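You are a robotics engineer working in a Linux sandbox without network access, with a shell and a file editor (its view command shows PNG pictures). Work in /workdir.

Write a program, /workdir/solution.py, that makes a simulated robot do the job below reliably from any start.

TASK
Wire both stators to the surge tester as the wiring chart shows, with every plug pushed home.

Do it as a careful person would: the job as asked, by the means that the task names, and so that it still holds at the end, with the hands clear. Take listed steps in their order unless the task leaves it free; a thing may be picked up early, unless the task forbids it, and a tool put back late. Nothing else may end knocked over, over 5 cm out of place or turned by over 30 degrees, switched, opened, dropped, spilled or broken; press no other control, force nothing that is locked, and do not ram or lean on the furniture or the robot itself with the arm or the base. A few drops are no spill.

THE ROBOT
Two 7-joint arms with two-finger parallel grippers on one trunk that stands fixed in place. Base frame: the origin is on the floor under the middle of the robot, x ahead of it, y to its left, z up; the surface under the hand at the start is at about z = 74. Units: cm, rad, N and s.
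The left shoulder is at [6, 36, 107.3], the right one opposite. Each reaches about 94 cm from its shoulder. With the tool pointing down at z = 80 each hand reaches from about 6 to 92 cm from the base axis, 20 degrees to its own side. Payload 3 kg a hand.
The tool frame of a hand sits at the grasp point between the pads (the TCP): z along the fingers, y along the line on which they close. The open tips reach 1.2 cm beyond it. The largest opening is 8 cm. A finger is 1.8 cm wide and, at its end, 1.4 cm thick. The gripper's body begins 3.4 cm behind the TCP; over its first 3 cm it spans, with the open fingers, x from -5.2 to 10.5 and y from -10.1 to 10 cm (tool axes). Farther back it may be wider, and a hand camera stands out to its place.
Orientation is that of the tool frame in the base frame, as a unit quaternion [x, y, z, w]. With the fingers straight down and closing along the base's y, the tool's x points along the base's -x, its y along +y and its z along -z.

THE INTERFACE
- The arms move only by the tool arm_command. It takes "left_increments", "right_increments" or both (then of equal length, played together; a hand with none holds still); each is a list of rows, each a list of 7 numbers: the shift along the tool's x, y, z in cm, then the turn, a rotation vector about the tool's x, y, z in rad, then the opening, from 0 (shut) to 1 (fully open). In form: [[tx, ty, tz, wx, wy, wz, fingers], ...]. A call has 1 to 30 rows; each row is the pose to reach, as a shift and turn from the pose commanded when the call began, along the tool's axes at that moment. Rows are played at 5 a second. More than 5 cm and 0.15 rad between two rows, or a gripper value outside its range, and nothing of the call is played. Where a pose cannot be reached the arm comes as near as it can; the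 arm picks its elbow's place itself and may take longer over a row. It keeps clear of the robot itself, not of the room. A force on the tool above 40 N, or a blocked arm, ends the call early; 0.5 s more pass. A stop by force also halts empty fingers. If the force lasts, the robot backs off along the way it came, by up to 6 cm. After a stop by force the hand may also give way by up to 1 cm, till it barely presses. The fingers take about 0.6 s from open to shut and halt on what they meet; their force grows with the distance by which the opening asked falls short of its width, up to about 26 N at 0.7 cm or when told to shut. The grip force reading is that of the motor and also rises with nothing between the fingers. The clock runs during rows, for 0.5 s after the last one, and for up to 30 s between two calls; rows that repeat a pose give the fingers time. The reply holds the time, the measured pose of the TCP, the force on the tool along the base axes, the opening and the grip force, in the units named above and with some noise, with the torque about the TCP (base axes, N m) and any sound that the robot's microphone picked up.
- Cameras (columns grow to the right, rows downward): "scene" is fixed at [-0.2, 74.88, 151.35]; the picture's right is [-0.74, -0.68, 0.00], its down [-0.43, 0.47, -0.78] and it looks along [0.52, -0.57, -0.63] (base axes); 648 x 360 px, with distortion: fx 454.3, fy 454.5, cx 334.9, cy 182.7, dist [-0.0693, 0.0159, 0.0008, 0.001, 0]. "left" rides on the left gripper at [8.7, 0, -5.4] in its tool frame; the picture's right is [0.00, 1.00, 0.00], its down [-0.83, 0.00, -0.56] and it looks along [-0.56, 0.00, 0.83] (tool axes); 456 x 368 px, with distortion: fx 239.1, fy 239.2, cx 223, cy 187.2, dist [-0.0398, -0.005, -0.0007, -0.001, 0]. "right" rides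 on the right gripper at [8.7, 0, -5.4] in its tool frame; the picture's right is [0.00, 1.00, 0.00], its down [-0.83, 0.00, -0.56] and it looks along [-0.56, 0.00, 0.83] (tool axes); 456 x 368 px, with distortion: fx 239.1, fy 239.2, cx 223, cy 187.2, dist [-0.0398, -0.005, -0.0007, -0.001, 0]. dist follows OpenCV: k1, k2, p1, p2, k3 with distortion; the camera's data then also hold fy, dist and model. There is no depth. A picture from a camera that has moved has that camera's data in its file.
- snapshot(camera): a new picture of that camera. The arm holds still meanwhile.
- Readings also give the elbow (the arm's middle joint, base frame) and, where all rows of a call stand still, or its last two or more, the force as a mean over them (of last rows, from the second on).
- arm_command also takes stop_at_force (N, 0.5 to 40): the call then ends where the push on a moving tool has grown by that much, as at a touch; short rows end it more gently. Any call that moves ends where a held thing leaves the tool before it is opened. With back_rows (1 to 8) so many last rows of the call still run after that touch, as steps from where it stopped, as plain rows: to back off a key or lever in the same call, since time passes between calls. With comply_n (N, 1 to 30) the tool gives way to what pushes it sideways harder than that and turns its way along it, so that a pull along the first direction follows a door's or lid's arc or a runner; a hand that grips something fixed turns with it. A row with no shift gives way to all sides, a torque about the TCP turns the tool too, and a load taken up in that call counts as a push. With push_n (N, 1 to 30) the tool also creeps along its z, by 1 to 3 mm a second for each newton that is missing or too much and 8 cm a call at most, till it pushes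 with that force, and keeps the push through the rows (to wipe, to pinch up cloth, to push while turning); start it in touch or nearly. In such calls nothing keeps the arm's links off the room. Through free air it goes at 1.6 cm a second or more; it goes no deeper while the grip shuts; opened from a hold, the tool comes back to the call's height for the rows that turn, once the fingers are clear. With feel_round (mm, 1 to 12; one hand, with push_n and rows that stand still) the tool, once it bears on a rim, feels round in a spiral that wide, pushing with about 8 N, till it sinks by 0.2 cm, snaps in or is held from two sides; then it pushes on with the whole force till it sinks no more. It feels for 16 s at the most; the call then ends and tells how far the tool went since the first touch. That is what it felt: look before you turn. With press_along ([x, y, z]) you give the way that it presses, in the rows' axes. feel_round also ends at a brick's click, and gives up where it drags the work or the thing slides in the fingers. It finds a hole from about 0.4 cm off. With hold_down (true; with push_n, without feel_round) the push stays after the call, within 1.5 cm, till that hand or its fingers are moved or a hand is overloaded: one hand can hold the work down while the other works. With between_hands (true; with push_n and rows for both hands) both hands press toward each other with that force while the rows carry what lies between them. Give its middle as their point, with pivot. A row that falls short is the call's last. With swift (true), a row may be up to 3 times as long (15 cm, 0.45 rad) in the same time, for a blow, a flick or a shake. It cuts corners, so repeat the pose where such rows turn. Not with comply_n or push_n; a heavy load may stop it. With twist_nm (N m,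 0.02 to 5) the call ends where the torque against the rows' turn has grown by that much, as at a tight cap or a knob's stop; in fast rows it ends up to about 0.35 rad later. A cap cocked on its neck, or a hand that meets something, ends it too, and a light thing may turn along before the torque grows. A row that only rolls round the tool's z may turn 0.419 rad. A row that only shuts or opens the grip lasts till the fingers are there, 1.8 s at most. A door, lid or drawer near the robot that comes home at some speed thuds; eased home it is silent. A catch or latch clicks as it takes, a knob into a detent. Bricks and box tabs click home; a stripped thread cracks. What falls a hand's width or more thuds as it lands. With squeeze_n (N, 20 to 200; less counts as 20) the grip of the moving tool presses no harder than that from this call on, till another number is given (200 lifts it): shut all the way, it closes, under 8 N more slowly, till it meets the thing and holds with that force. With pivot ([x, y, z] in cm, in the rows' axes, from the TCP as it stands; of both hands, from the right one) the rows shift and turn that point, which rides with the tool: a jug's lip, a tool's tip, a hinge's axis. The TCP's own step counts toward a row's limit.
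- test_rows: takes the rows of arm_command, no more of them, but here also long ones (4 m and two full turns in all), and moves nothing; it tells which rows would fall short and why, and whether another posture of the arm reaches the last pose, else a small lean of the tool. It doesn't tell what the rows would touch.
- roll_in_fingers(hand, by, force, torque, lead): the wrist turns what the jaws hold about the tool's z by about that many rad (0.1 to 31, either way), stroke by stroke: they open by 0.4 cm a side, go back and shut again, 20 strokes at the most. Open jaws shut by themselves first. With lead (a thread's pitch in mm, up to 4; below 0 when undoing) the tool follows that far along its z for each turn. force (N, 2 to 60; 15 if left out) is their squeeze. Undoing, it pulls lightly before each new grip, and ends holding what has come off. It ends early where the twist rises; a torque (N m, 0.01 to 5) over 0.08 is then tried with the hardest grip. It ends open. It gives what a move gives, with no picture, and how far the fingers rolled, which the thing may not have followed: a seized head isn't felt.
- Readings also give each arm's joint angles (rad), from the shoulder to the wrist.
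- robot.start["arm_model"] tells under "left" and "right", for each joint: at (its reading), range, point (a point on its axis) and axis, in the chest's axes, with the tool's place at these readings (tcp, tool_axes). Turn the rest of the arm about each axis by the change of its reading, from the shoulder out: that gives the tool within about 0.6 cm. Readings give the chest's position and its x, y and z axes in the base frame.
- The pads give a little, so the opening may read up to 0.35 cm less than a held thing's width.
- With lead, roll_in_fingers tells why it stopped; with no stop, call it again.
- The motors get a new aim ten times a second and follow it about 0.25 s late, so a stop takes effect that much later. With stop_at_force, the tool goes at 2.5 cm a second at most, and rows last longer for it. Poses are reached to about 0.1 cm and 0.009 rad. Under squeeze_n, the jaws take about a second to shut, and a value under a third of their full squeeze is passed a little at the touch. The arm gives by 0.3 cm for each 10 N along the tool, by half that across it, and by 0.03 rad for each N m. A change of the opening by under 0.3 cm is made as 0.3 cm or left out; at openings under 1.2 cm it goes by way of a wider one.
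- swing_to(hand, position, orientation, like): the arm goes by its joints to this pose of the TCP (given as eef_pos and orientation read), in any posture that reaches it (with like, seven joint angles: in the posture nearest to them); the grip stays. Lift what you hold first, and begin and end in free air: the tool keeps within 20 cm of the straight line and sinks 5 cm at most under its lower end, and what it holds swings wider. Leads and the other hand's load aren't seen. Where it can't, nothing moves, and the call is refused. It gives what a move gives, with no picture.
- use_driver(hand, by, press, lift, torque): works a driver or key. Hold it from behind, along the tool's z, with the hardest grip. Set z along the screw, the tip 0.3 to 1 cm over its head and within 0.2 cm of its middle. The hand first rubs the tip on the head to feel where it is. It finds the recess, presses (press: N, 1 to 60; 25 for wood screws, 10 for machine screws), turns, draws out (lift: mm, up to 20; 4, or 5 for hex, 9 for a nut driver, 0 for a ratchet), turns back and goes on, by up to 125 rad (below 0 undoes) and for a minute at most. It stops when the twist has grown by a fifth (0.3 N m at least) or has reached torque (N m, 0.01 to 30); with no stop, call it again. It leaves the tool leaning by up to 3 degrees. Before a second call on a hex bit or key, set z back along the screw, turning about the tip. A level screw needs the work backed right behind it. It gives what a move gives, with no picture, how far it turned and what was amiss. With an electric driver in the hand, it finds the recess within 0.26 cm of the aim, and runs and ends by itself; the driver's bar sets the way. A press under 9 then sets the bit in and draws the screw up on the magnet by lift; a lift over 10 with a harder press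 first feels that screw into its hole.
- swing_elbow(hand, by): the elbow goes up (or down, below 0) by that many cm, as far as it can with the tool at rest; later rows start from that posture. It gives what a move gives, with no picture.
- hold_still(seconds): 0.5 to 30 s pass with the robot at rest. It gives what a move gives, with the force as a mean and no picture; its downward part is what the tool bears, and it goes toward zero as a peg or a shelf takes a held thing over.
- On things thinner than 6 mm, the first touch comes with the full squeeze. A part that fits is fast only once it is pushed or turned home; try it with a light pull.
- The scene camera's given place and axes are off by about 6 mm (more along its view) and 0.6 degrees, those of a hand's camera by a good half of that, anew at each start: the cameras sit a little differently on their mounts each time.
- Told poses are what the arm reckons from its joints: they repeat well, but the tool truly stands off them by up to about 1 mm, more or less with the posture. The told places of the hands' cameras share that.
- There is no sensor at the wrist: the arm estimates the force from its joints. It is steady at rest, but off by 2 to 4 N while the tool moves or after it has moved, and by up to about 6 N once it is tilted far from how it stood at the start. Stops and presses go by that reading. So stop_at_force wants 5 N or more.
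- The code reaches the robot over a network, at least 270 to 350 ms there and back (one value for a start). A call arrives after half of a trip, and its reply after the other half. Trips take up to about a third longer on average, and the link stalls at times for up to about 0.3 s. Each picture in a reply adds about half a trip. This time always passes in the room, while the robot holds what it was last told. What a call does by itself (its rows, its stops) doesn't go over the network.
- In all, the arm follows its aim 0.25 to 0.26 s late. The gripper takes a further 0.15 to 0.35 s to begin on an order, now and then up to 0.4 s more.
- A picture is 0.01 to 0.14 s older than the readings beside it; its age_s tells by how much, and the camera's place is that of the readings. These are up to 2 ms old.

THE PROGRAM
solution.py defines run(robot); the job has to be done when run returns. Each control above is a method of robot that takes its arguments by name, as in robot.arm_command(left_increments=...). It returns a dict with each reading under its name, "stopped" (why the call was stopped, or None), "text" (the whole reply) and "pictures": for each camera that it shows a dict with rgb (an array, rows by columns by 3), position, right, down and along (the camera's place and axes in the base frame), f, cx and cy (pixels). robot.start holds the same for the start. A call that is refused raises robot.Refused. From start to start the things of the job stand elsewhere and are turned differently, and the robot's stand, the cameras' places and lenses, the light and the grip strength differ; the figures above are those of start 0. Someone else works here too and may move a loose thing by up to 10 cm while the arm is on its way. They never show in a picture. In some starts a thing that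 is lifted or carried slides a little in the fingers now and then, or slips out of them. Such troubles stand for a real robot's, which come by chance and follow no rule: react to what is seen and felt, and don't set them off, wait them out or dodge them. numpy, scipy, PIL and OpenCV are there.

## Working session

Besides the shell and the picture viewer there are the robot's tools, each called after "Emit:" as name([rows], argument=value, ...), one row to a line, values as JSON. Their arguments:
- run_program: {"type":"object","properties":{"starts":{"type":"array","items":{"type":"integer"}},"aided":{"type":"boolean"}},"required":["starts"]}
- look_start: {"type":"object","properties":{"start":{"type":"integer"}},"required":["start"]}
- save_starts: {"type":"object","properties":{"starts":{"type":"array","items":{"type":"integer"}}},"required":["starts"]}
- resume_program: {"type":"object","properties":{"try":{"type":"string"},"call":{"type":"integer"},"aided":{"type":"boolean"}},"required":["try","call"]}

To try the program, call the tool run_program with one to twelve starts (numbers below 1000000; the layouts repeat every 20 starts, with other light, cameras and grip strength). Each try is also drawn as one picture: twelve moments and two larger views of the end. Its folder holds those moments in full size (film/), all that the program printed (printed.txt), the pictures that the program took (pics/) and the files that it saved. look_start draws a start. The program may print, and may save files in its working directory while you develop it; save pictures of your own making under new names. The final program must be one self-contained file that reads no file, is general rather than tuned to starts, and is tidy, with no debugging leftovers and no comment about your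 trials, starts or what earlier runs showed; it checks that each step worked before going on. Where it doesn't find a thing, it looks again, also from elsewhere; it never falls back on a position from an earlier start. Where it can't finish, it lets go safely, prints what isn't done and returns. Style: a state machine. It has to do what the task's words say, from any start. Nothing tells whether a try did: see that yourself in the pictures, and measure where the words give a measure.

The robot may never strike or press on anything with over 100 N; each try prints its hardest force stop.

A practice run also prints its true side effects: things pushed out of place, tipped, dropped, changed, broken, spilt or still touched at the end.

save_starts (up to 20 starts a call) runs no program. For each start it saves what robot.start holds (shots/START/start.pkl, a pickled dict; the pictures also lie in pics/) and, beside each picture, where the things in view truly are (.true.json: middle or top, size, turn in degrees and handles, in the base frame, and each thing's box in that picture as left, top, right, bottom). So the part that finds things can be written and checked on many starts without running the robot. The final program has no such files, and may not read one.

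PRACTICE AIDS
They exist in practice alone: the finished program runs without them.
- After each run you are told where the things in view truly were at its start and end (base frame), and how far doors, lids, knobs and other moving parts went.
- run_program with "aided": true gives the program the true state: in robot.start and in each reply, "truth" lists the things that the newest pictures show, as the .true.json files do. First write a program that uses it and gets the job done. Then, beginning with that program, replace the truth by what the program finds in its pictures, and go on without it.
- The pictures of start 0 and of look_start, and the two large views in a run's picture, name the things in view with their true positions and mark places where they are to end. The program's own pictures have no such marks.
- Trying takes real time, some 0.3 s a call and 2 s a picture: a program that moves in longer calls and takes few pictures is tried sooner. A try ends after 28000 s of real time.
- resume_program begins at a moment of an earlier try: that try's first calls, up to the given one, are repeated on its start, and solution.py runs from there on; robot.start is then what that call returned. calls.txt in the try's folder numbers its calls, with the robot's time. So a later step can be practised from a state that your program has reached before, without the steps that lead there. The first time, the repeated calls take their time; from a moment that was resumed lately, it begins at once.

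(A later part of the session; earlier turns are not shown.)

```bash
cd /workdir; ls; ls dev dev/parts; wc -l dev/parts/*; cat dev/parts/10_head.py dev/parts/20_camera.py
```

```text
dev
pics
runs
shots
solution.py
start0
dev:
base.py
brief.sh
build.py
cam.py
charts20.pkl
debug.py
exp1.py
exp2.py
exp3.py
exp4.py
exp5.py
exp6.py
kin.py
lib.py
m.png
m2.png
mk6.py
mont.py
o0.png
o1.png
o2.png
o2.py
over.py
parts
parts_016
pics.py
rows20.pkl
t_free.py

dev/parts:
10_head.py
20_camera.py
30_sockets.py
35_chart.py
40_plugs.py
50_grasps.py
60_arms.py
70_job.py
   45 dev/parts/10_head.py
   59 dev/parts/20_camera.py
   97 dev/parts/30_sockets.py
   80 dev/parts/35_chart.py
  247 dev/parts/40_plugs.py
  108 dev/parts/50_grasps.py
  152 dev/parts/60_arms.py
  594 dev/parts/70_job.py
 1382 total
"""Wire two stators to the surge tester as the wiring chart shows."""
import cv2
import numpy as np
from scipy import ndimage
from scipy.optimize import least_squares
from scipy.spatial.transform import Rotation

UP = np.array([0.0, 0.0, 1.0])
HANDS = ("left", "right")
SIDE = {"left": 1, "right": -1}
OTHER = {"left": "right", "right": "left"}
COLOURS = ("red", "yellow", "blue", "green")

TABLE_Z = 74.0
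# Sockets from left to right: their names, their places along the row and the row's height over the table.
SOCKETS = {"tester": tuple("12345678"), "fixture": ("AU", "AV", "AW", "AE", "BU", "BV", "BW", "BE")}
ALONG_ROW = {"tester": 3.8 * (3.5 - np.arange(8)),
             "fixture": np.array([13.9, 10.1, 6.3, 2.5, -2.5, -6.3, -10.1, -13.9])}
ROW_HEIGHT = {"tester": 5.0, "fixture": 6.0}
RING_RADII = {"tester": (0.47, 0.85), "fixture": (0.46, 0.9)}


def unit(v):
    v = np.asarray(v, float)
    return v / np.linalg.norm(v)


def turn(vector):
    return Rotation.from_rotvec(vector).as_matrix()


def heading(angle):
    return np.array([np.cos(angle), np.sin(angle), 0.0])


def pointing(yaw, lean=0.0):
    """Tool axes with the fingers down. The camera looks toward the heading yaw and is raised by lean (degrees)."""
    return Rotation.from_euler("ZY", [yaw, lean], degrees=True).as_matrix() @ np.diag([-1.0, 1.0, -1.0])


def axes_along(z, x):
    """Axes with the given z, and with their x as near as can be to the given one."""
    z = unit(z)
    x = unit(np.asarray(x, float) - z * (z @ x))
    return np.column_stack([x, np.cross(z, x), z])


# ---------------------------------------------------------------- cameras

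class View:
    """A picture with its camera. mount_error is the camera's shift and turn on its mount, in its own axes."""

    def __init__(self, picture, hand=None, mount_error=np.zeros(6)):
        self.hand = hand
        self.rgb = np.asarray(picture["rgb"], np.float32)
        u, _, vt = np.linalg.svd(np.column_stack([picture["right"], picture["down"], picture["along"]]))
        self.told = np.array(picture["position"], float), u @ vt
        self.focal = np.array([picture["f"], picture.get("fy", picture["f"])])
        self.centre = np.array([picture["cx"], picture["cy"]])
        self.dist = np.array(picture.get("dist", np.zeros(5)), float)
        self.correct(mount_error)

    def correct(self, mount_error):
        position, axes = self.told
        self.position, self.axes = position + axes @ mount_error[:3], axes @ turn(mount_error[3:])

    def project(self, points):
        """Pixels of points in the base frame; points out of the field of view go far outside the picture."""
        local = (np.asarray(points, float) - self.position) @ self.axes
        depth = np.maximum(local[..., 2], 1e-3)
        x, y = local[..., 0] / depth, local[..., 1] / depth
        r2 = np.minimum(x * x + y * y, 2.5)
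        k1, k2, p1, p2, k3 = self.dist
        gain = 1 + r2 * (k1 + r2 * (k2 + r2 * k3))
        u = x * gain + 2 * p1 * x * y + p2 * (r2 + 2 * x * x)
        v = y * gain + p1 * (r2 + 2 * y * y) + 2 * p2 * x * y
        return np.clip(np.stack([u, v], -1) * self.focal + self.centre, -5000, 5000)

    def ray(self, pixels):
        pixels = np.asarray(pixels, float)
        matrix = np.array([[self.focal[0], 0, self.centre[0]], [0, self.focal[1], self.centre[1]], [0, 0, 1]])
        flat = cv2.undistortPoints(pixels.reshape(-1, 1, 2), matrix, self.dist).reshape(-1, 2)
        rays = np.c_[flat, np.ones(len(flat))] @ self.axes.T
        return (rays / np.linalg.norm(rays, axis=1)[:, None]).reshape(pixels.shape[:-1] + (3,))

    def at_height(self, pixels, z):
        rays = self.ray(pixels)
        return self.position + rays * ((z - self.position[2]) / rays[..., 2])[..., None]

    def sees(self, points, margin=3):
        pixels = self.project(points)
        return np.all((pixels > margin) & (pixels < np.array(self.rgb.shape[1::-1]) - 1 - margin), axis=-1)

    def sample(self, points, image=None):
        """The picture's values at a two-dimensional array of points."""
        pixels = self.project(points).astype(np.float32)
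        return cv2.remap(self.rgb if image is None else image, pixels[..., 0], pixels[..., 1], cv2.INTER_LINEAR)


def level_grid(centre, half_x, half_y, step):
    """Points of a level rectangle, indexed by x, then y."""
    nx, ny = int(round(half_x / step)), int(round(half_y / step))
    x, y = np.meshgrid(np.arange(-nx, nx + 1) * step, np.arange(-ny, ny + 1) * step, indexing="ij")
    return np.asarray(centre, float) + np.stack([x, y, np.zeros_like(x)], -1)
```

```bash
cd /workdir; cat dev/parts/30_sockets.py dev/parts/35_chart.py
```

```text
# ---------------------------------------------------------------- sockets

RING_TINT = {"dark": (-1, -1, -1), "red": (1, -1, 0), "yellow": (0.5, 0.5, -1), "blue": (-1, 0, 1), "green": (-1, 1, 0)}


def socket_places(row, pose):
    """The eight sockets of a row whose pose is x, y, z and yaw."""
    return pose[:3] + ALONG_ROW[row][:, None] * heading(pose[3] + np.pi / 2)


def ring_tint(row, index):
    return "dark" if row == "tester" else COLOURS[index % 4]


def ring_match(image, row, tint, step):
    """How much a view from above looks like a socket's ring around each of its points, from -1 to 1."""
    inner, outer = RING_RADII[row]
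    radius = np.linalg.norm(level_grid(np.zeros(3), 1.3, 1.3, step), axis=-1)
    soft = max(step, 0.12)
    ring = np.clip((outer - radius) / soft + 0.5, 0, 1) * np.clip((radius - inner) / soft + 0.5, 0, 1)
    weight = ((radius < 1.3) & (radius > 0.3)).astype(np.float32)
    ring = ((ring - (ring * weight).sum() / weight.sum()) * weight).astype(np.float32)
    value = image @ np.float32(RING_TINT[tint])
    total = cv2.filter2D(value, -1, weight)
    spread = cv2.filter2D(value * value, -1, weight) - total * total / weight.sum()
    return cv2.filter2D(value, -1, ring) / np.sqrt((np.maximum(spread, 0) + 9 * weight.sum()) * (ring * ring).sum())


def search_row(view, row):
    """The best fitting pose of a row of sockets anywhere in a picture, and how well it fits."""
    step = 0.15
    z = TABLE_Z + ROW_HEIGHT[row]
    grid = level_grid(view.at_height(view.centre, z), 30, 36, step)
    image = view.sample(grid)
    match = {tint: cv2.dilate(ring_match(image, row, tint, step), np.ones((3, 3))) * view.sees(grid, 8)
             for tint in {ring_tint(row, k) for k in range(8)}}
    best = (-1.0, None)
    for yaw in np.radians(np.arange(-45, 45.1, 0.75)):
        score = 0
        for k, offset in enumerate(socket_places(row, np.array([0, 0, 0, yaw]))):
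            shift = np.float32([[1, 0, -round(offset[1] / step)], [0, 1, -round(offset[0] / step)]])
            score = score + cv2.warpAffine(match[ring_tint(row, k)], shift, grid.shape[1::-1], flags=cv2.INTER_NEAREST)
        peak = np.unravel_index(np.argmax(score), score.shape)
        if score[peak] / 8 > best[0]:
            best = (score[peak] / 8, np.r_[grid[peak], yaw])
    return best[1], best[0]


def find_rings(view, row, pose, reach, least=0.78):
    """The pixels of those rings of a row that show within reach of their expected places, by socket index."""
    step, found = 0.06, {}
    for k, place in enumerate(socket_places(row, pose)):
        if not view.sees(level_grid(place, 1.3, 1.3, 1.3)).all():
            continue
        grid = level_grid(place, reach + 1.4, reach + 1.4, step)
        match = ring_match(view.sample(grid), row, ring_tint(row, k), step)
        near = np.linalg.norm(grid - place, axis=-1) <= reach
        i, j = np.unravel_index(np.argmax(np.where(near, match, -1)), match.shape)
        if match[i, j] >= max(least, match[i - 1:i + 2, j - 1:j + 2].max()):
            shift = [0.5 * (a - c) / (a - 2 * b + c) for a, b, c in (match[i - 1:i + 2, j], match[i, j - 1:j + 2])]
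            found[k] = view.project(grid[i, j] + step * np.r_[shift, 0])
    return found


def calibrate(sightings, rows):
    """A camera's mount error and the rows' poses from (view, row, rings) sightings, with the misfit in pixels."""
    def unpack(values):
        return values[:6], {row: values[6 + 4 * k:10 + 4 * k] for k, row in enumerate(SOCKETS)}

    def misfit(values):
        mount_error, poses = unpack(values)
        errors = [mount_error[:3] / 0.3 * 0.2, mount_error[3:] / 0.006 * 0.2,
                  [(poses[row][2] - TABLE_Z - ROW_HEIGHT[row]) / 0.2 * 0.2 for row in SOCKETS]]
        for view, row, rings in sightings:
            view.correct(mount_error)
            errors += [view.project(socket_places(row, poses[row])[k]) - pixel for k, pixel in rings.items()]
        return np.concatenate(errors)

    fit = least_squares(misfit, np.concatenate([np.zeros(6)] + [rows[row] for row in SOCKETS]), loss="soft_l1", f_scale=0.4)
    return *unpack(fit.x), np.sqrt(np.mean(misfit(fit.x) ** 2))


def fit_row(row, pose, rings):
    """A row's pose, shifted and slightly turned so that its sockets come to where they were seen (by index)."""
    def misfit(change):
        places = socket_places(row, pose + np.insert(change, 2, 0))
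        return np.r_[np.ravel([(places[k] - seen)[:2] for k, seen in rings.items()]), 4 * change[2]]

    return pose + np.insert(least_squares(misfit, np.zeros(3), loss="soft_l1", f_scale=0.05).x, 2, 0)


def white_level(view, pose):
    """The colour of the tester's light grey deck."""
    places = socket_places("tester", pose) - 2.4 * heading(pose[3])
    return np.median(view.sample(np.array([level_grid(place, 0.6, 1.5, 0.3).reshape(-1, 3) for place in places])), (0, 1))


# ---------------------------------------------------------------- chart

CHART_SIZE, CHART_LEAN = (42.0, 30.0), np.radians(30)
CHART_LINES = 2.0 + 2.96 * np.arange(7, -1, -1)
# The strokes of the letters, in cm from a letter's middle.
LETTERS = {"A": [[(-0.95, -1.1), (0, 1.1), (0.95, -1.1)], [(-0.6, -0.4), (0.6, -0.4)]],
           "B": [[(-0.75, 0), (0.4, 0), (0.7, 0.5), (0.4, 1), (-0.75, 1), (-0.75, -1), (0.5, -1), (0.8, -0.5), (0.4, 0)]],
           "U": [[(-0.8, 1.1), (-0.8, -0.5), (-0.4, -1), (0.4, -1), (0.8, -0.5), (0.8, 1.1)]],
           "V": [[(-0.9, 1.1), (0, -1.1), (0.9, 1.1)]],
           "W": [[(-1.4, 1.1), (-0.75, -1.1), (0, 1), (0.75, -1.1), (1.4, 1.1)]],
           "E": [[(0.8, 1), (-0.7, 1), (-0.7, -1), (0.8, -1)], [(-0.7, 0), (0.7, 0)]]}


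def on_chart(pose, u, v):
    """Points of the chart, u to the right of its middle and v up from its foot. Its pose is x, y and yaw."""
    x, y, yaw = np.moveaxis(np.asarray(pose, float), -1, 0)[..., None]
    back = v * np.sin(CHART_LEAN)
    return np.stack(np.broadcast_arrays(x + u * np.sin(yaw) + back * np.cos(yaw), y - u * np.cos(yaw) + back * np.sin(yaw),
                                        TABLE_Z + v * np.cos(CHART_LEAN)), -1)


def chart_marks(fine):
    """Places on the chart, with 1 where it is printed in colour and -1 where it is white."""
    marks = [(u, v, 1) for v in CHART_LINES for u in (-4.2, -0.4, 3.4)]
    marks += [(u, v, -1) for v in CHART_LINES[::2] for u in (-13, 11.5)]
    marks += [(u, v, -1) for v in (-1.5, 26) for u in (-4, -0.4, 3)] + [(u, 13, -1) for u in (-16, 16)]
    if fine:
        marks += [(u, v, 1) for v in CHART_LINES for u in (-10.5, -8, 6.5, 8.9)]
        marks += [(u, v + dv, -1) for v in CHART_LINES for u, dv in ((-11.4, 0), (9.8, 0), (-5.1, 1), (4.4, 1), (-8, 1), (7, -1))]
    return np.array(marks).T


def find_chart(view, white):
    """The chart's pose, and how well it fits the picture, from 0 to 1."""
    coloured = any_lead(view.rgb, white)

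    def scores(poses, blur, fine):
        u, v, sign = chart_marks(fine)
        values = view.sample(on_chart(poses, u, v), cv2.GaussianBlur(coloured, (0, 0), blur))
        return values[:, sign > 0].mean(1) - values[:, sign < 0].mean(1)

    def around(pose, steps, counts):
        return pose + np.stack(np.meshgrid(*[np.arange(-n, n + 1) for n in counts]), -1).reshape(-1, 3) * steps

    poses = around(np.array([80, 20, 0]), [2.5, 2.5, 0.15], (12, 22, 4))
    best = (-1.0, None)
    for pose in poses[np.argsort(scores(poses, 3, False))[-5:]]:
        for size, blur, count in ((0.8, 1.5, 6), (0.3, 1, 4), (0.1, 0.7, 4)):
            trials = around(pose, size * np.array([1, 0.6, 0.04]), (count,) * 3)
            fits = scores(trials, blur, True)
            pose = trials[np.argmax(fits)]
        best = max(best, (fits.max(), pose), key=lambda pair: pair[0])
    return best[1], best[0]


def letter_fits(patch, letter, step):
    """The best match of a letter anywhere in a patch of the chart."""
    drawn = np.zeros((int(2.9 / step), int(3.5 / step if letter == "W" else 2.7 / step)), np.float32)
    for stroke in LETTERS[letter]:
        pixels = np.array(stroke) * [1, -1] / step + (np.array(drawn.shape[::-1]) - 1) / 2
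        cv2.polylines(drawn, [np.round(pixels).astype(np.int32)], False, 1, int(0.4 / step))
    return cv2.matchTemplate(-patch, cv2.GaussianBlur(drawn, (0, 0), 0.15 / step), cv2.TM_CCOEFF_NORMED).max()


def read_chart(view, white, pose):
    """The chart's lines as (tester socket, fixture socket, colour), or none if they make no whole wiring."""
    step, wiring = 0.05, []

    def patch(left, right, v, half):
        u, v = np.meshgrid(np.arange(left, right, step), v + np.arange(half, -half, -step))
        return view.sample(on_chart(pose, u.ravel(), v.ravel()).reshape(u.shape + (3,)))

    for k, v in enumerate(CHART_LINES):
        colour = max(COLOURS, key=lambda name: colour_share(patch(-4.5, 3.8, v, 1), white, name).mean())
        name = "".join(max(letters, key=lambda letter: letter_fits(patch(*span, v, 1.8).mean(2), letter, step))
                       for letters, span in (("AB", (10.5, 14.5)), ("UVWE", (13.9, 18.4))))
        wiring.append((k, SOCKETS["fixture"].index(name), colour))
    return wiring if len({fixture for _, fixture, _ in wiring}) == 8 else []
```

```bash
cd /workdir; cat dev/parts/40_plugs.py
```

```text
# ---------------------------------------------------------------- plugs

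BODY_LENGTH, BODY_WIDTH, CORNER, PIN_LENGTH = 2.88, 1.15, 0.3, 1.86
# Each colour's place in the plane of log(red / green) and log(yellow / blue), with white at the origin.
CHROMA = {"red": (0.85, 0.48), "yellow": (0.14, 1.05), "blue": (-0.38, -0.62), "green": (-0.42, 0.26)}


def colour_share(rgb, white, colour):
    """How much pixels are of a lead's colour: about 1 on the lead, and 0 on greys and on the other colours."""
    level = np.log(rgb * (white.mean() / white) + 4)
    a, b = level[..., 0] - level[..., 1], (level[..., 0] + level[..., 1]) / 2 - level[..., 2]
    size = np.hypot(*CHROMA[colour])
    ca, cb = np.array(CHROMA[colour]) / size
    along, across = a * ca + b * cb, np.abs(a * cb - b * ca)
    return np.clip((along - 2 * np.maximum(across - 0.05 - 0.15 * along, 0)) / size, 0, 1).astype(np.float32)


def any_lead(rgb, white):
    return np.max([colour_share(rgb, white, colour) for colour in COLOURS], axis=0)


def body_corners():
    """Points round both ends of a plug's body. Its middle is the origin, and z runs toward the pin."""
    angles = np.radians(np.arange(4)[:, None] * 90 + np.linspace(0, 90, 7))
    middles = np.radians(np.arange(4)[:, None] * 90 + 45)
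    reach = (BODY_WIDTH / 2 - CORNER) * np.sqrt(2)
    ring = np.c_[(reach * np.cos(middles) + CORNER * np.cos(angles)).ravel(),
                 (reach * np.sin(middles) + CORNER * np.sin(angles)).ravel()]
    return np.vstack([np.c_[ring, np.full(len(ring), z)] for z in (-BODY_LENGTH / 2, BODY_LENGTH / 2)])


BODY_CORNERS = body_corners()


class Plug:
    """A plug's pose: the middle of its body, and its axes with z toward the pin."""

    def __init__(self, middle, axes, support=0.0):
        self.middle, self.axes, self.support = np.asarray(middle, float), axes, support

    def at(self, local):
        return self.middle + np.asarray(local, float) @ self.axes.T

    def moved(self, change):
        return Plug(self.at(change[:3]), self.axes @ turn(change[3:]))

    def seen_from(self, position, axes):
        return Plug((self.middle - position) @ axes, axes.T @ self.axes, self.support)

    def carried_by(self, position, axes):
        return Plug(position + axes @ self.middle, axes @ self.axes, self.support)

    @property
    def axis(self):
        return self.axes[:, 2]

    @property
    def tip(self):
        return self.at([0, 0, BODY_LENGTH / 2 + PIN_LENGTH])


def pitch_of(plug, facing):
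    """How far a hanging plug's pin points forward, in degrees."""
    return np.degrees(np.arctan2(plug.axis @ facing[:, 0], -plug.axis[2]))


def outline(view, plug, count=90):
    """Points of the body's outline in the plug's axes with their outward normals in the picture, but for pin and cord."""
    pixels = view.project(plug.at(BODY_CORNERS))
    hull = cv2.convexHull(pixels.astype(np.float32), returnPoints=False).ravel()
    loop = np.r_[hull, hull[0]]
    sides = np.diff(pixels[loop], axis=0)
    run = np.r_[0, np.cumsum(np.linalg.norm(sides, axis=1))]
    stations = (np.arange(count) + 0.5) / count * run[-1]
    local = np.column_stack([np.interp(stations, run, BODY_CORNERS[loop, k]) for k in range(3)])
    normals = sides[np.searchsorted(run, stations) - 1] @ np.array([[0, -1], [1, 0]])
    normals /= np.linalg.norm(normals, axis=1)[:, None] + 1e-9
    points = view.project(plug.at(local))
    normals *= np.sign(((points - pixels.mean(0)) * normals).sum(1))[:, None]
    scale = view.focal[0] / np.linalg.norm(plug.middle - view.position)
    keep = view.sees(plug.at(local), 6)
    for ends, radius in (((-1.5, -3.5), 0.36), ((1.5, 3.3), 0.24)):
        stem = view.project(plug.at([[0, 0, z] for z in np.linspace(*ends, 12)]))
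        keep &= np.linalg.norm((points + 1.5 * normals)[:, None] - stem, axis=2).min(1) > radius * scale + 1
    return local[keep], normals[keep]


def find_edges(view, share, points, normals, reach):
    """How far along each normal the plug's colour ends, and whether it plainly does so within reach (pixels)."""
    offsets = np.arange(-reach - 3, reach + 3.1, 0.5)
    across = (points[:, None] + normals[:, None] * offsets[None, :, None]).astype(np.float32)
    shares = cv2.remap(share, across[..., 0], across[..., 1], cv2.INTER_LINEAR)
    rgb = cv2.remap(view.rgb, across[..., 0], across[..., 1], cv2.INTER_LINEAR)
    inner = np.arange(6, len(offsets) - 6)
    drop = sum(shares[:, inner - k] - shares[:, inner + k] for k in (1, 2, 3, 4)) / 4
    best = np.argmax(drop - 0.1 * np.abs(offsets[inner]) / reach, axis=1)
    rows = np.arange(len(points))
    window = rgb[rows[:, None], inner[best][:, None] + np.arange(-6, 7)]
    inside, outside = window[:, :3].mean(1), window[:, -3:].mean(1)
    contrast = inside - outside
    cover = ((window[:, 2:-2] - outside[:, None]) * contrast[:, None]).sum(2) / ((contrast ** 2).sum(1) + 1)[:, None]
    refined = np.clip(cover, -0.2, 1.2).sum(1) * 0.5 - 2.25
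    return offsets[inner[best]] + refined, (drop[rows, best] > 0.25) & (np.abs(refined) < 1.5)


def fit_plug(views, shares, guess, spread, reaches=(8, 5, 3, 2, 2)):
    """Fit a plug's outline to pictures. spread is how far it may be from the guess, along and about its own axes."""
    change = np.zeros(6)
    for reach in reaches:
        plug, marks, tried = guess.moved(change), [], 0
        for view, share in zip(views, shares):
            local, normals = outline(view, plug)
            if len(local) < 10:
                return Plug(guess.middle, guess.axes)
            points = view.project(plug.at(local))
            offsets, plain = find_edges(view, share, points, normals, reach)
            marks.append((view, local[plain], normals[plain], (points + normals * offsets[:, None])[plain]))
            tried += len(local)

        def misfit(trial):
            moved = guess.moved(trial)
            return np.concatenate([((view.project(moved.at(local)) - edges) * normals).sum(1)
                                   for view, local, normals, edges in marks])

        for _ in range(3):
            errors = misfit(change)
            slopes = np.column_stack([(misfit(change + 1e-4 * d) - errors) / 1e-4 for d in np.eye(6)])
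            weights = 1 / (1 + (errors / (0.25 * reach)) ** 2) / 0.7 ** 2
            firmness = np.diag(1 / np.square(spread))
            change = change - np.linalg.solve(slopes.T @ (slopes * weights[:, None]) + firmness,
                                              slopes.T @ (errors * weights) + firmness @ change)
    plug = guess.moved(change)
    plug.support = np.exp(-0.5 * (misfit(change) / 0.6) ** 2).sum() / tried
    return plug


def thick_spots(share, least, most=6):
    """The patches of a colour that are at least so many pixels in radius: middle, radius and lengthwise direction."""
    radius = cv2.distanceTransform((share > 0.45).astype(np.uint8), cv2.DIST_L2, 5)
    spots = []
    while radius.max() >= least and len(spots) < most:
        peak = np.unravel_index(np.argmax(radius), radius.shape)
        labels, _ = ndimage.label(radius > 0.7 * radius[peak])
        core = labels == labels[peak]
        pixels = np.argwhere(core)[:, ::-1]
        spread = pixels - pixels.mean(0)
        spots.append((pixels.mean(0), radius[peak], np.linalg.eigh(spread.T @ spread)[1][:, 1]))
        radius[cv2.distanceTransform((~core).astype(np.uint8), cv2.DIST_L2, 5) < 1.2 * radius[peak]] = 0
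    return spots


def find_hanging(view, white, colour, near, within, axes=None):
    """The plug that hangs pin down within some distance of a place, or None. axes is how it is thought to be turned."""
    share, best = colour_share(view.rgb, white, colour), None
    scale = view.focal[0] / np.linalg.norm(near - view.position)
    for pixel, radius, _ in thick_spots(share, 0.3 * scale):
        ray = view.ray(pixel)
        middle = view.position + ray * view.focal[0] * 0.62 / radius / (ray @ view.axes[:, 2])
        if axes is not None:
            middle = view.position + ray * (near[2] - view.position[2]) / ray[2]
        if np.linalg.norm(middle - near) > within + 3:
            continue
        for guess in [axes_along(-UP, heading(roll)) for roll in (0, np.pi / 4)] if axes is None else [axes]:
            plug = fit_plug([view], [share], Plug(middle, guess), [2, 2, 2, 0.2, 0.2, 0.4], (10, 8, 5, 3, 2, 2))
            if np.linalg.norm(plug.middle - near) < within and plug.support > (best.support if best else 0.5):
                best = plug
    return best


def locate(views, white, colour, sightings):
    """A hanging plug's pose from two views, given how each of them shows it alone."""
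    across = [np.eye(3) - np.outer(*[unit(plug.middle - view.position)] * 2) for view, plug in zip(views, sightings)]
    middle = np.linalg.solve(sum(across), sum(a @ view.position for a, view in zip(across, views)))
    shares = [colour_share(view.rgb, white, colour) for view in views]
    axis = unit(sum(plug.axis for plug in sightings))
    fits = [fit_plug(views, shares, Plug(middle, axes_along(axis, heading(roll))), [1, 1, 1, 0.3, 0.3, 0.4], (6, 4, 3, 2, 2))
            for roll in np.radians([0, 30, 60])]
    return max(fits, key=lambda fit: fit.support)


def cord_side(view, share, plug):
    """How much more of the lead's colour lies behind a plug's body than ahead of it."""
    along, across = np.meshgrid(np.r_[1.7:2.4:0.1, 3.6:4.4:0.2], np.linspace(-0.6, 0.6, 9))
    sideways = unit(np.cross(plug.axis, plug.middle - view.position))
    behind, ahead = (view.sample(plug.middle + sign * along[..., None] * plug.axis + across[..., None] * sideways, share)
                     for sign in (-1, 1))
    return behind.mean() - ahead.mean()


def find_lying(view, white, colour, centre, half):
    """The plugs of a colour that lie flat on the table within a square."""
    step, found = 0.1, []
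    share = colour_share(view.rgb, white, colour)
    grid = level_grid([centre[0], centre[1], TABLE_Z + 0.6], half, half, step)
    for pixel, radius, lengthwise in thick_spots(view.sample(grid, share), 0.36 / step, 14):
        if radius * step > 0.95:
            continue
        plug = Plug(grid[0, 0] + step * np.r_[pixel[::-1], 0], axes_along(np.r_[lengthwise[::-1], 0], UP))
        plug = fit_plug([view], [share], plug, [0.1, 1, 1, 0.4, 0.05, 0.1], (5, 3, 2, 2))
        if cord_side(view, share, plug) < 0:
            plug = plug.moved(np.array([0, 0, 0, np.pi, 0, 0]))
        plug = fit_plug([view], [share], plug, [0.1, 1, 1, 0.4, 0.05, 0.1], (3, 2, 2))
        if plug.support > 0.55 and all(np.linalg.norm(plug.middle - other.middle) > 1 for other in found):
            found.append(plug)
    return found


def free_length(view, white, colour, plug):
    """About how much of a lying lead shows in one piece with a plug, up to where another lead lies over it."""
    step = 0.1
    grid = level_grid([*plug.middle[:2], TABLE_Z + 0.3], 24, 24, step)
    labels, _ = ndimage.label(view.sample(grid, colour_share(view.rgb, white, colour)) > 0.2, np.ones((3, 3)))
    piece = (labels == labels[len(grid) // 2, len(grid) // 2]).astype(np.uint8)
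    return sum(cv2.arcLength(edge, True) for edge in cv2.findContours(piece, cv2.RETR_LIST, cv2.CHAIN_APPROX_NONE)[0]) * step / 2


def follow_cord(view, share, plug, length):
    """Places along the cord of a lying plug: distance from the body's middle, point and direction toward the plug."""
    point, angle = plug.at([0, 0, -2.5]), np.arctan2(-plug.axis[1], -plug.axis[0])
    places = []
    for back in np.arange(3.0, length, 0.5):
        point[2] = max(TABLE_Z + 0.2, point[2] - 0.05)
        angles = angle + np.radians(np.arange(-24, 25, 4))
        ways = np.array([heading(a) for a in angles])
        shown = view.sample(point + ways[:, None] * np.linspace(0.5, 1.4, 7)[:, None], share).mean(1)
        if shown.max() < 0.2:
            break
        angle = np.average(angles, weights=np.maximum(shown - 0.7 * shown.max(), 0))
        point = point + 0.5 * heading(angle)
        places.append((back, point.copy(), -heading(angle)))
    return places


def cords_around(view, white, socket, tint):
    """The points just over the deck round a socket at which a cord shows. tint is the colour of the socket's ring."""
    grid = level_grid(socket + 0.2 * UP, 2.6, 2.6, 0.1)
    rgb = cv2.GaussianBlur(view.sample(grid), (0, 0), 0.8)
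    off_ring = np.linalg.norm((grid - socket)[..., :2], axis=-1) > 1.15
    shown = np.max([colour_share(rgb + 8, white, colour) * (off_ring | (colour != tint)) for colour in COLOURS], axis=0) > 0.4
    return grid[ndimage.binary_opening(shown, np.ones((2, 2)))]


def distance_to(points, place):
    """The level distance from a place to the nearest of some points."""
    return np.linalg.norm((points - place)[:, :2], axis=1).min(initial=np.inf)
```

```bash
cd /workdir; cat dev/parts/50_grasps.py dev/parts/60_arms.py
```

```text
# ---------------------------------------------------------------- room for the hands

def box_points(low, high, spacing=1.6):
    """Points on the faces of a box."""
    ticks = [np.linspace(a, b, int(np.ceil((b - a) / spacing)) + 1) for a, b in zip(low, high)]
    points = np.stack(np.meshgrid(*ticks), -1).reshape(-1, 3)
    return points[np.any(np.isclose(points, low) | np.isclose(points, high), axis=1)]


# The hand behind its fingertips, in the tool's axes: knuckles, body, the box on its back, the camera and the wrist.
HAND_POINTS = np.vstack([box_points((-1.1, -4, -3.6), (1.1, 4, -2)), box_points((-2.2, -10.2, -6), (2.2, 10.2, -3.6)),
                         box_points((-3.2, -10.2, -10.5), (3.2, 10.2, -6), 3), box_points((-5.2, -2.1, -8.2), (-2.9, 2.1, -4.2)),
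                         box_points((7.5, -1.3, -8), (11, 1.3, -4.5)), box_points((-5, -5, -25), (5, 5, -10.5), 5)])


def finger_points(opening):
    return np.vstack([box_points((-0.9, y, -2), (0.9, y + 1.4, 1.2)) for y in (opening / 2, -opening / 2 - 1.4)])


class Obstacles:
    """The tester, the fixture with its stators, the plugs in their sockets and the chart, as boxes."""

    SHAPES = {"tester": [((-4, -16, -5), (7.1, 16, 0)), ((7.1, -16, -5), (18.5, 16, 7))],
              "fixture": [((-3.2, -16.5, -6), (2, 16.5, 0)), ((-14.2, -13.2, -6), (-3.2, 13.2, 2.6)),
                          ((-15, -15.5, -6), (2, 15.5, -4.4))]}

    def __init__(self, rows, chart, filled):
        self.boxes = [(rows[row][:3], turn(rows[row][3] * UP), *corners) for row in rows for corners in self.SHAPES[row]]
        self.boxes += [(socket_places(row, rows[row])[k], np.eye(3), (-0.7, -0.7, 0), (0.7, 0.7, 4.5)) for row, k in filled]
        foot, facing = np.r_[chart[:2], TABLE_Z], turn(chart[2] * UP)
        width, height = CHART_SIZE
        self.boxes += [(foot, facing @ turn([0, CHART_LEAN, 0]), (0, -width / 2, 0), (15, width / 2, height))]

    def clearance(self, points):
        """Each point's distance from the nearest box, below 0 inside."""
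        gaps = []
        for origin, axes, low, high in self.boxes:
            local = (points - origin) @ axes
            beyond = np.maximum(low - local, local - high)
            gaps.append(np.linalg.norm(np.maximum(beyond, 0), axis=-1) + np.minimum(beyond.max(-1), 0))
        return np.min(gaps, axis=0)

    def hides(self, point, view):
        return self.clearance(np.linspace(point, view.position, 60)).min() < -0.3


def spare_reach(hand, position, axes):
    """How much farther the arm could stretch with the tool in this pose."""
    flange = position - 20.7 * axes[:, 2] - (6, 36 * SIDE[hand], 107.3)
    along = flange @ axes[:, 2]
    return 71.5 - np.hypot(np.linalg.norm(flange - along * axes[:, 2]) - 8.8, along)


def within_wrist_range(hand, position, yaw):
    bearing = np.degrees(np.arctan2(position[1] - 36 * SIDE[hand], position[0] - 6))
    counted = np.degrees(split_yaw(hand, pointing(yaw))[0])
    return -105 < -SIDE[hand] * (counted - bearing) < 195


class Grasp:
    """A way to take a lying lead, so far back from the middle of a plug's body."""

    def __init__(self, hand, plug, back, pose, opening, cost):
        self.hand, self.plug, self.back, self.pose, self.opening, self.cost = hand, plug, back, pose, opening, cost

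    def fits(self, width):
        """Whether the shut fingers stand as wide as what they were to take."""
        return 0.15 < width < 0.55 if self.back > 2 else 0.9 < width < 1.7


def plan_grasp(view, white, colour, plug, obstacles, missed):
    """The best grasp on a lying plug or on the cord behind it, with the camera on the cord's side. None if there is none.

    missed holds the places at which grasps have failed."""
    hand, leads = view.hand, np.maximum(any_lead(view.rgb, white) - 0.25, 0)
    places = [(back, plug.at([0, 0, -back]), plug.axis) for back in (0.3, -0.5, 0.9)]
    places += follow_cord(view, colour_share(view.rgb, white, colour), plug, 9)[3::2]
    turns = [(skew, lean, roll) for skew in (0, -12, 12, -24, 24) for lean in (0, -12, 15, -24, 30) for roll in (0, -9, 9)]
    trials = [(0.3 * abs(back - 0.3) ** 0.5 + 1.2 * (back > 2) + (skew / 25) ** 2 + (lean / 30) ** 2 + (roll / 8) ** 2,
               back, point, way, skew, lean, roll) for back, point, way in places for skew, lean, roll in turns]
    best = None
    for cost, back, point, way, skew, lean, roll in sorted(trials, key=lambda trial: trial[0]):
        if best and cost >= best.cost:
            break
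        on_cord = back > 2
        yaw = np.degrees(np.arctan2(way[1], way[0])) + skew
        axes = pointing(yaw, lean) @ turn([np.radians(roll), 0, 0])
        opening = (1.3 if on_cord else 2.1) + abs(skew) / 35
        fingers = finger_points(opening) @ axes.T
        level = axes[:, 2] * [1, 1, 0]
        position = np.r_[(point - 0.7 * level)[:2], TABLE_Z - fingers[:, 2].min() + (0.0 if on_cord else 0.2)]
        if (on_cord and roll) or not within_wrist_range(hand, position, yaw):
            continue
        if min(spare_reach(hand, position + lift * UP, axes) for lift in (0, 6)) < 0:
            continue
        body = position + HAND_POINTS @ axes.T
        room = min(obstacles.clearance(np.vstack([body, position + fingers])).min(), body[:, 2].min() - TABLE_Z - 1)
        if room < 0.2:
            continue
        along, across = np.meshgrid(np.linspace(-1.1, 1.1, 9), np.linspace(opening / 2 - 0.1, opening / 2 + 1.5, 8))
        crowding = max(view.sample(point + along[..., None] * heading(np.radians(yaw))
                                   + side * across[..., None] * heading(np.radians(yaw + 90)), leads).mean() for side in (1, -1))
        cost += 4 * max(1.5 - room, 0) + 35 * crowding + 3 * sum(np.linalg.norm(position - place) < 1.5 for place in missed)
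        if not best or cost < best.cost:
            best = Grasp(hand, plug, back, (position, axes), opening, cost)
    return best


# ---------------------------------------------------------------- arms

ARM_STIFFNESS = 25.0


def split_yaw(hand, axes):
    """The tool's yaw, counted so that it doesn't pass the end of the wrist's range, and the rest of its turn."""
    yaw = np.arctan2(-axes[0, 1], axes[1, 1])
    middle = -SIDE[hand] * np.radians(55)
    yaw = middle + (yaw - middle + np.pi) % (2 * np.pi) - np.pi
    return yaw, turn(-yaw * UP) @ axes


def between(hand, start, end, part):
    """The pose that lies this part of the way from one pose to another."""
    (yaw0, rest0), (yaw1, rest1) = split_yaw(hand, start[1]), split_yaw(hand, end[1])
    if angle_between(start[1], end[1]) < 1.75 and abs(yaw1 - yaw0) < np.pi:
        yaw0, rest0, yaw1, rest1 = 0, start[1], 0, end[1]
    rest = rest0 @ turn(part * Rotation.from_matrix(rest0.T @ rest1).as_rotvec())
    return start[0] + part * (end[0] - start[0]), turn((yaw0 + part * (yaw1 - yaw0)) * UP) @ rest


def angle_between(axes, other):
    return Rotation.from_matrix(axes.T @ other).magnitude()


class Interrupted(Exception):
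    """A move ended early: the hand met something, or what it held has left it."""


class Touched(Interrupted):
    """A move ended at the light touch that it was feeling for."""


class Arms:
    """Both arms and their cameras."""

    def __init__(self, robot):
        self.robot, self.reading = robot, robot.start
        self.opening = {hand: robot.start[f"{hand}_gripper_width"] for hand in HANDS}
        self.mount_error = {hand: np.zeros(6) for hand in HANDS}
        self.pop_heard = False

    def pose(self, hand):
        return (np.array(self.reading[f"{hand}_eef_pos"]),
                Rotation.from_quat(self.reading[f"{hand}_orientation"]).as_matrix())

    def force(self, hand):
        return np.array(self.reading[f"{hand}_contact_force"])

    def width(self, hand):
        return self.reading[f"{hand}_gripper_width"]

    def look(self, hand):
        return View(self.robot.snapshot(camera=hand)["pictures"][hand], hand, self.mount_error[hand])

    def row(self, hand, pose):
        position, axes = self.pose(hand)
        return [*((pose[0] - position) @ axes), *Rotation.from_matrix(axes.T @ pose[1]).as_rotvec(),
                float(np.clip(self.opening[hand] / 8, 0, 1))]

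    def move(self, step=4.5, guard=None, **paths):
        """Lead one hand or both through lists of poses, leg by leg in step. A push of guard newtons interrupts it."""
        last, track = {hand: self.pose(hand) for hand in paths}, []
        for leg in range(max(map(len, paths.values()))):
            goal = {hand: path[min(leg, len(path) - 1)] for hand, path in paths.items()}
            count = max(self.rows_needed(hand, last[hand], goal[hand], step) for hand in paths)
            track += [{hand: between(hand, last[hand], goal[hand], (k + 1) / count) for hand in paths}
                      for k in range(count)]
            last = goal
        track += track[-1:] * (2 if step > 0.6 else 0)
        while track:
            rows = {hand: np.array([self.row(hand, poses[hand]) for poses in track[:30]]) for hand in paths}
            steps = np.array([np.diff(r[:, :6], axis=0, prepend=0) for r in rows.values()])
            if self.too_long(steps[:, 0]).any():
                track.insert(0, {hand: between(hand, self.pose(hand), track[0][hand], 0.5) for hand in paths})
                continue
            count = int(np.argmax(np.r_[self.too_long(steps).any(0), True]))
            self.play({hand: r[:count] for hand, r in rows.items()}, guard)
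            track = track[count:]

    @staticmethod
    def too_long(steps):
        return (np.linalg.norm(steps[..., :3], axis=-1) > 4.9) | (np.linalg.norm(steps[..., 3:], axis=-1) > 0.148)

    @staticmethod
    def rows_needed(hand, start, end, step):
        turning = angle_between(start[1], between(hand, start, end, 0.1)[1]) * 10
        return max(1, int(np.ceil(max(np.linalg.norm(end[0] - start[0]) / step, turning / 0.12))))

    def play(self, rows, guard=None, **manner):
        order = {f"{hand}_increments": np.asarray(r).tolist() for hand, r in rows.items()}
        try:
            self.reading = self.robot.arm_command(**order, **manner, **({"stop_at_force": guard} if guard else {}))
        except self.robot.Refused as refusal:
            raise Interrupted(refusal) from refusal
        self.pop_heard |= self.heard("pop")
        reason = self.reading["stopped"]
        if reason:
            raise Touched(reason) if "as much as was asked" in reason else Interrupted(reason)

    def creep(self, hand, path, force, step=0.5):
        """Lead a hand slowly through poses. Tells whether it got through without meeting that much force."""
        try:
            self.move(step, force, **{hand: path})
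        except Touched:
            return False
        return True

    def rise(self, height, hands=HANDS):
        """Raise those of the hands that are under a height straight up to it."""
        poses = {hand: self.pose(hand) for hand in hands}
        paths = {hand: [(np.r_[position[:2], height], axes)] for hand, (position, axes) in poses.items() if position[2] < height - 1}
        if paths:
            self.move(step=3, **paths)

    def shift(self, hand, by, step=0.3, guard=None):
        """Move a hand's aim by a short way in the base frame, whatever presses on the hand."""
        count = int(np.clip(np.ceil(np.linalg.norm(by) / step), 1, 30))
        local = by @ self.pose(hand)[1]
        self.play({hand: [[*(local * (k + 1) / count), 0, 0, 0, self.opening[hand] / 8] for k in range(count)]}, guard)

    def feel(self, hand, by, force, step=0.2):
        """Shift a hand slowly until the push on it has grown by a force. Tells whether it did."""
        try:
            self.shift(hand, by, step, force)
        except Touched:
            return True
        return False

    def press(self, hand, force, seconds=1.6, rocking=None):
        """Press straight down with a force, giving way to the sides or else rocking through a list of shifts."""
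        axes = self.pose(hand)[1]
        shifts = np.zeros((round(5 * seconds), 3)) if rocking is None else rocking @ axes
        self.play({hand: [[*shift, 0, 0, 0, self.opening[hand] / 8] for shift in shifts]},
                  push_n=force, press_along=(-UP @ axes).tolist(), **({"comply_n": 3} if rocking is None else {}))

    def ease(self, hand):
        """Take the hand's aim back up by as much as the arm gives under its push."""
        self.shift(hand, max(self.force(hand)[2], 0) / ARM_STIFFNESS * UP)

    def grip(self, hand, opening):
        self.opening[hand] = opening
        self.shift(hand, np.zeros(3))

    def wait(self, seconds):
        self.reading = self.robot.hold_still(seconds=seconds)

    def heard(self, sound):
        return sound in self.reading["text"].partition("heard:")[2]
```

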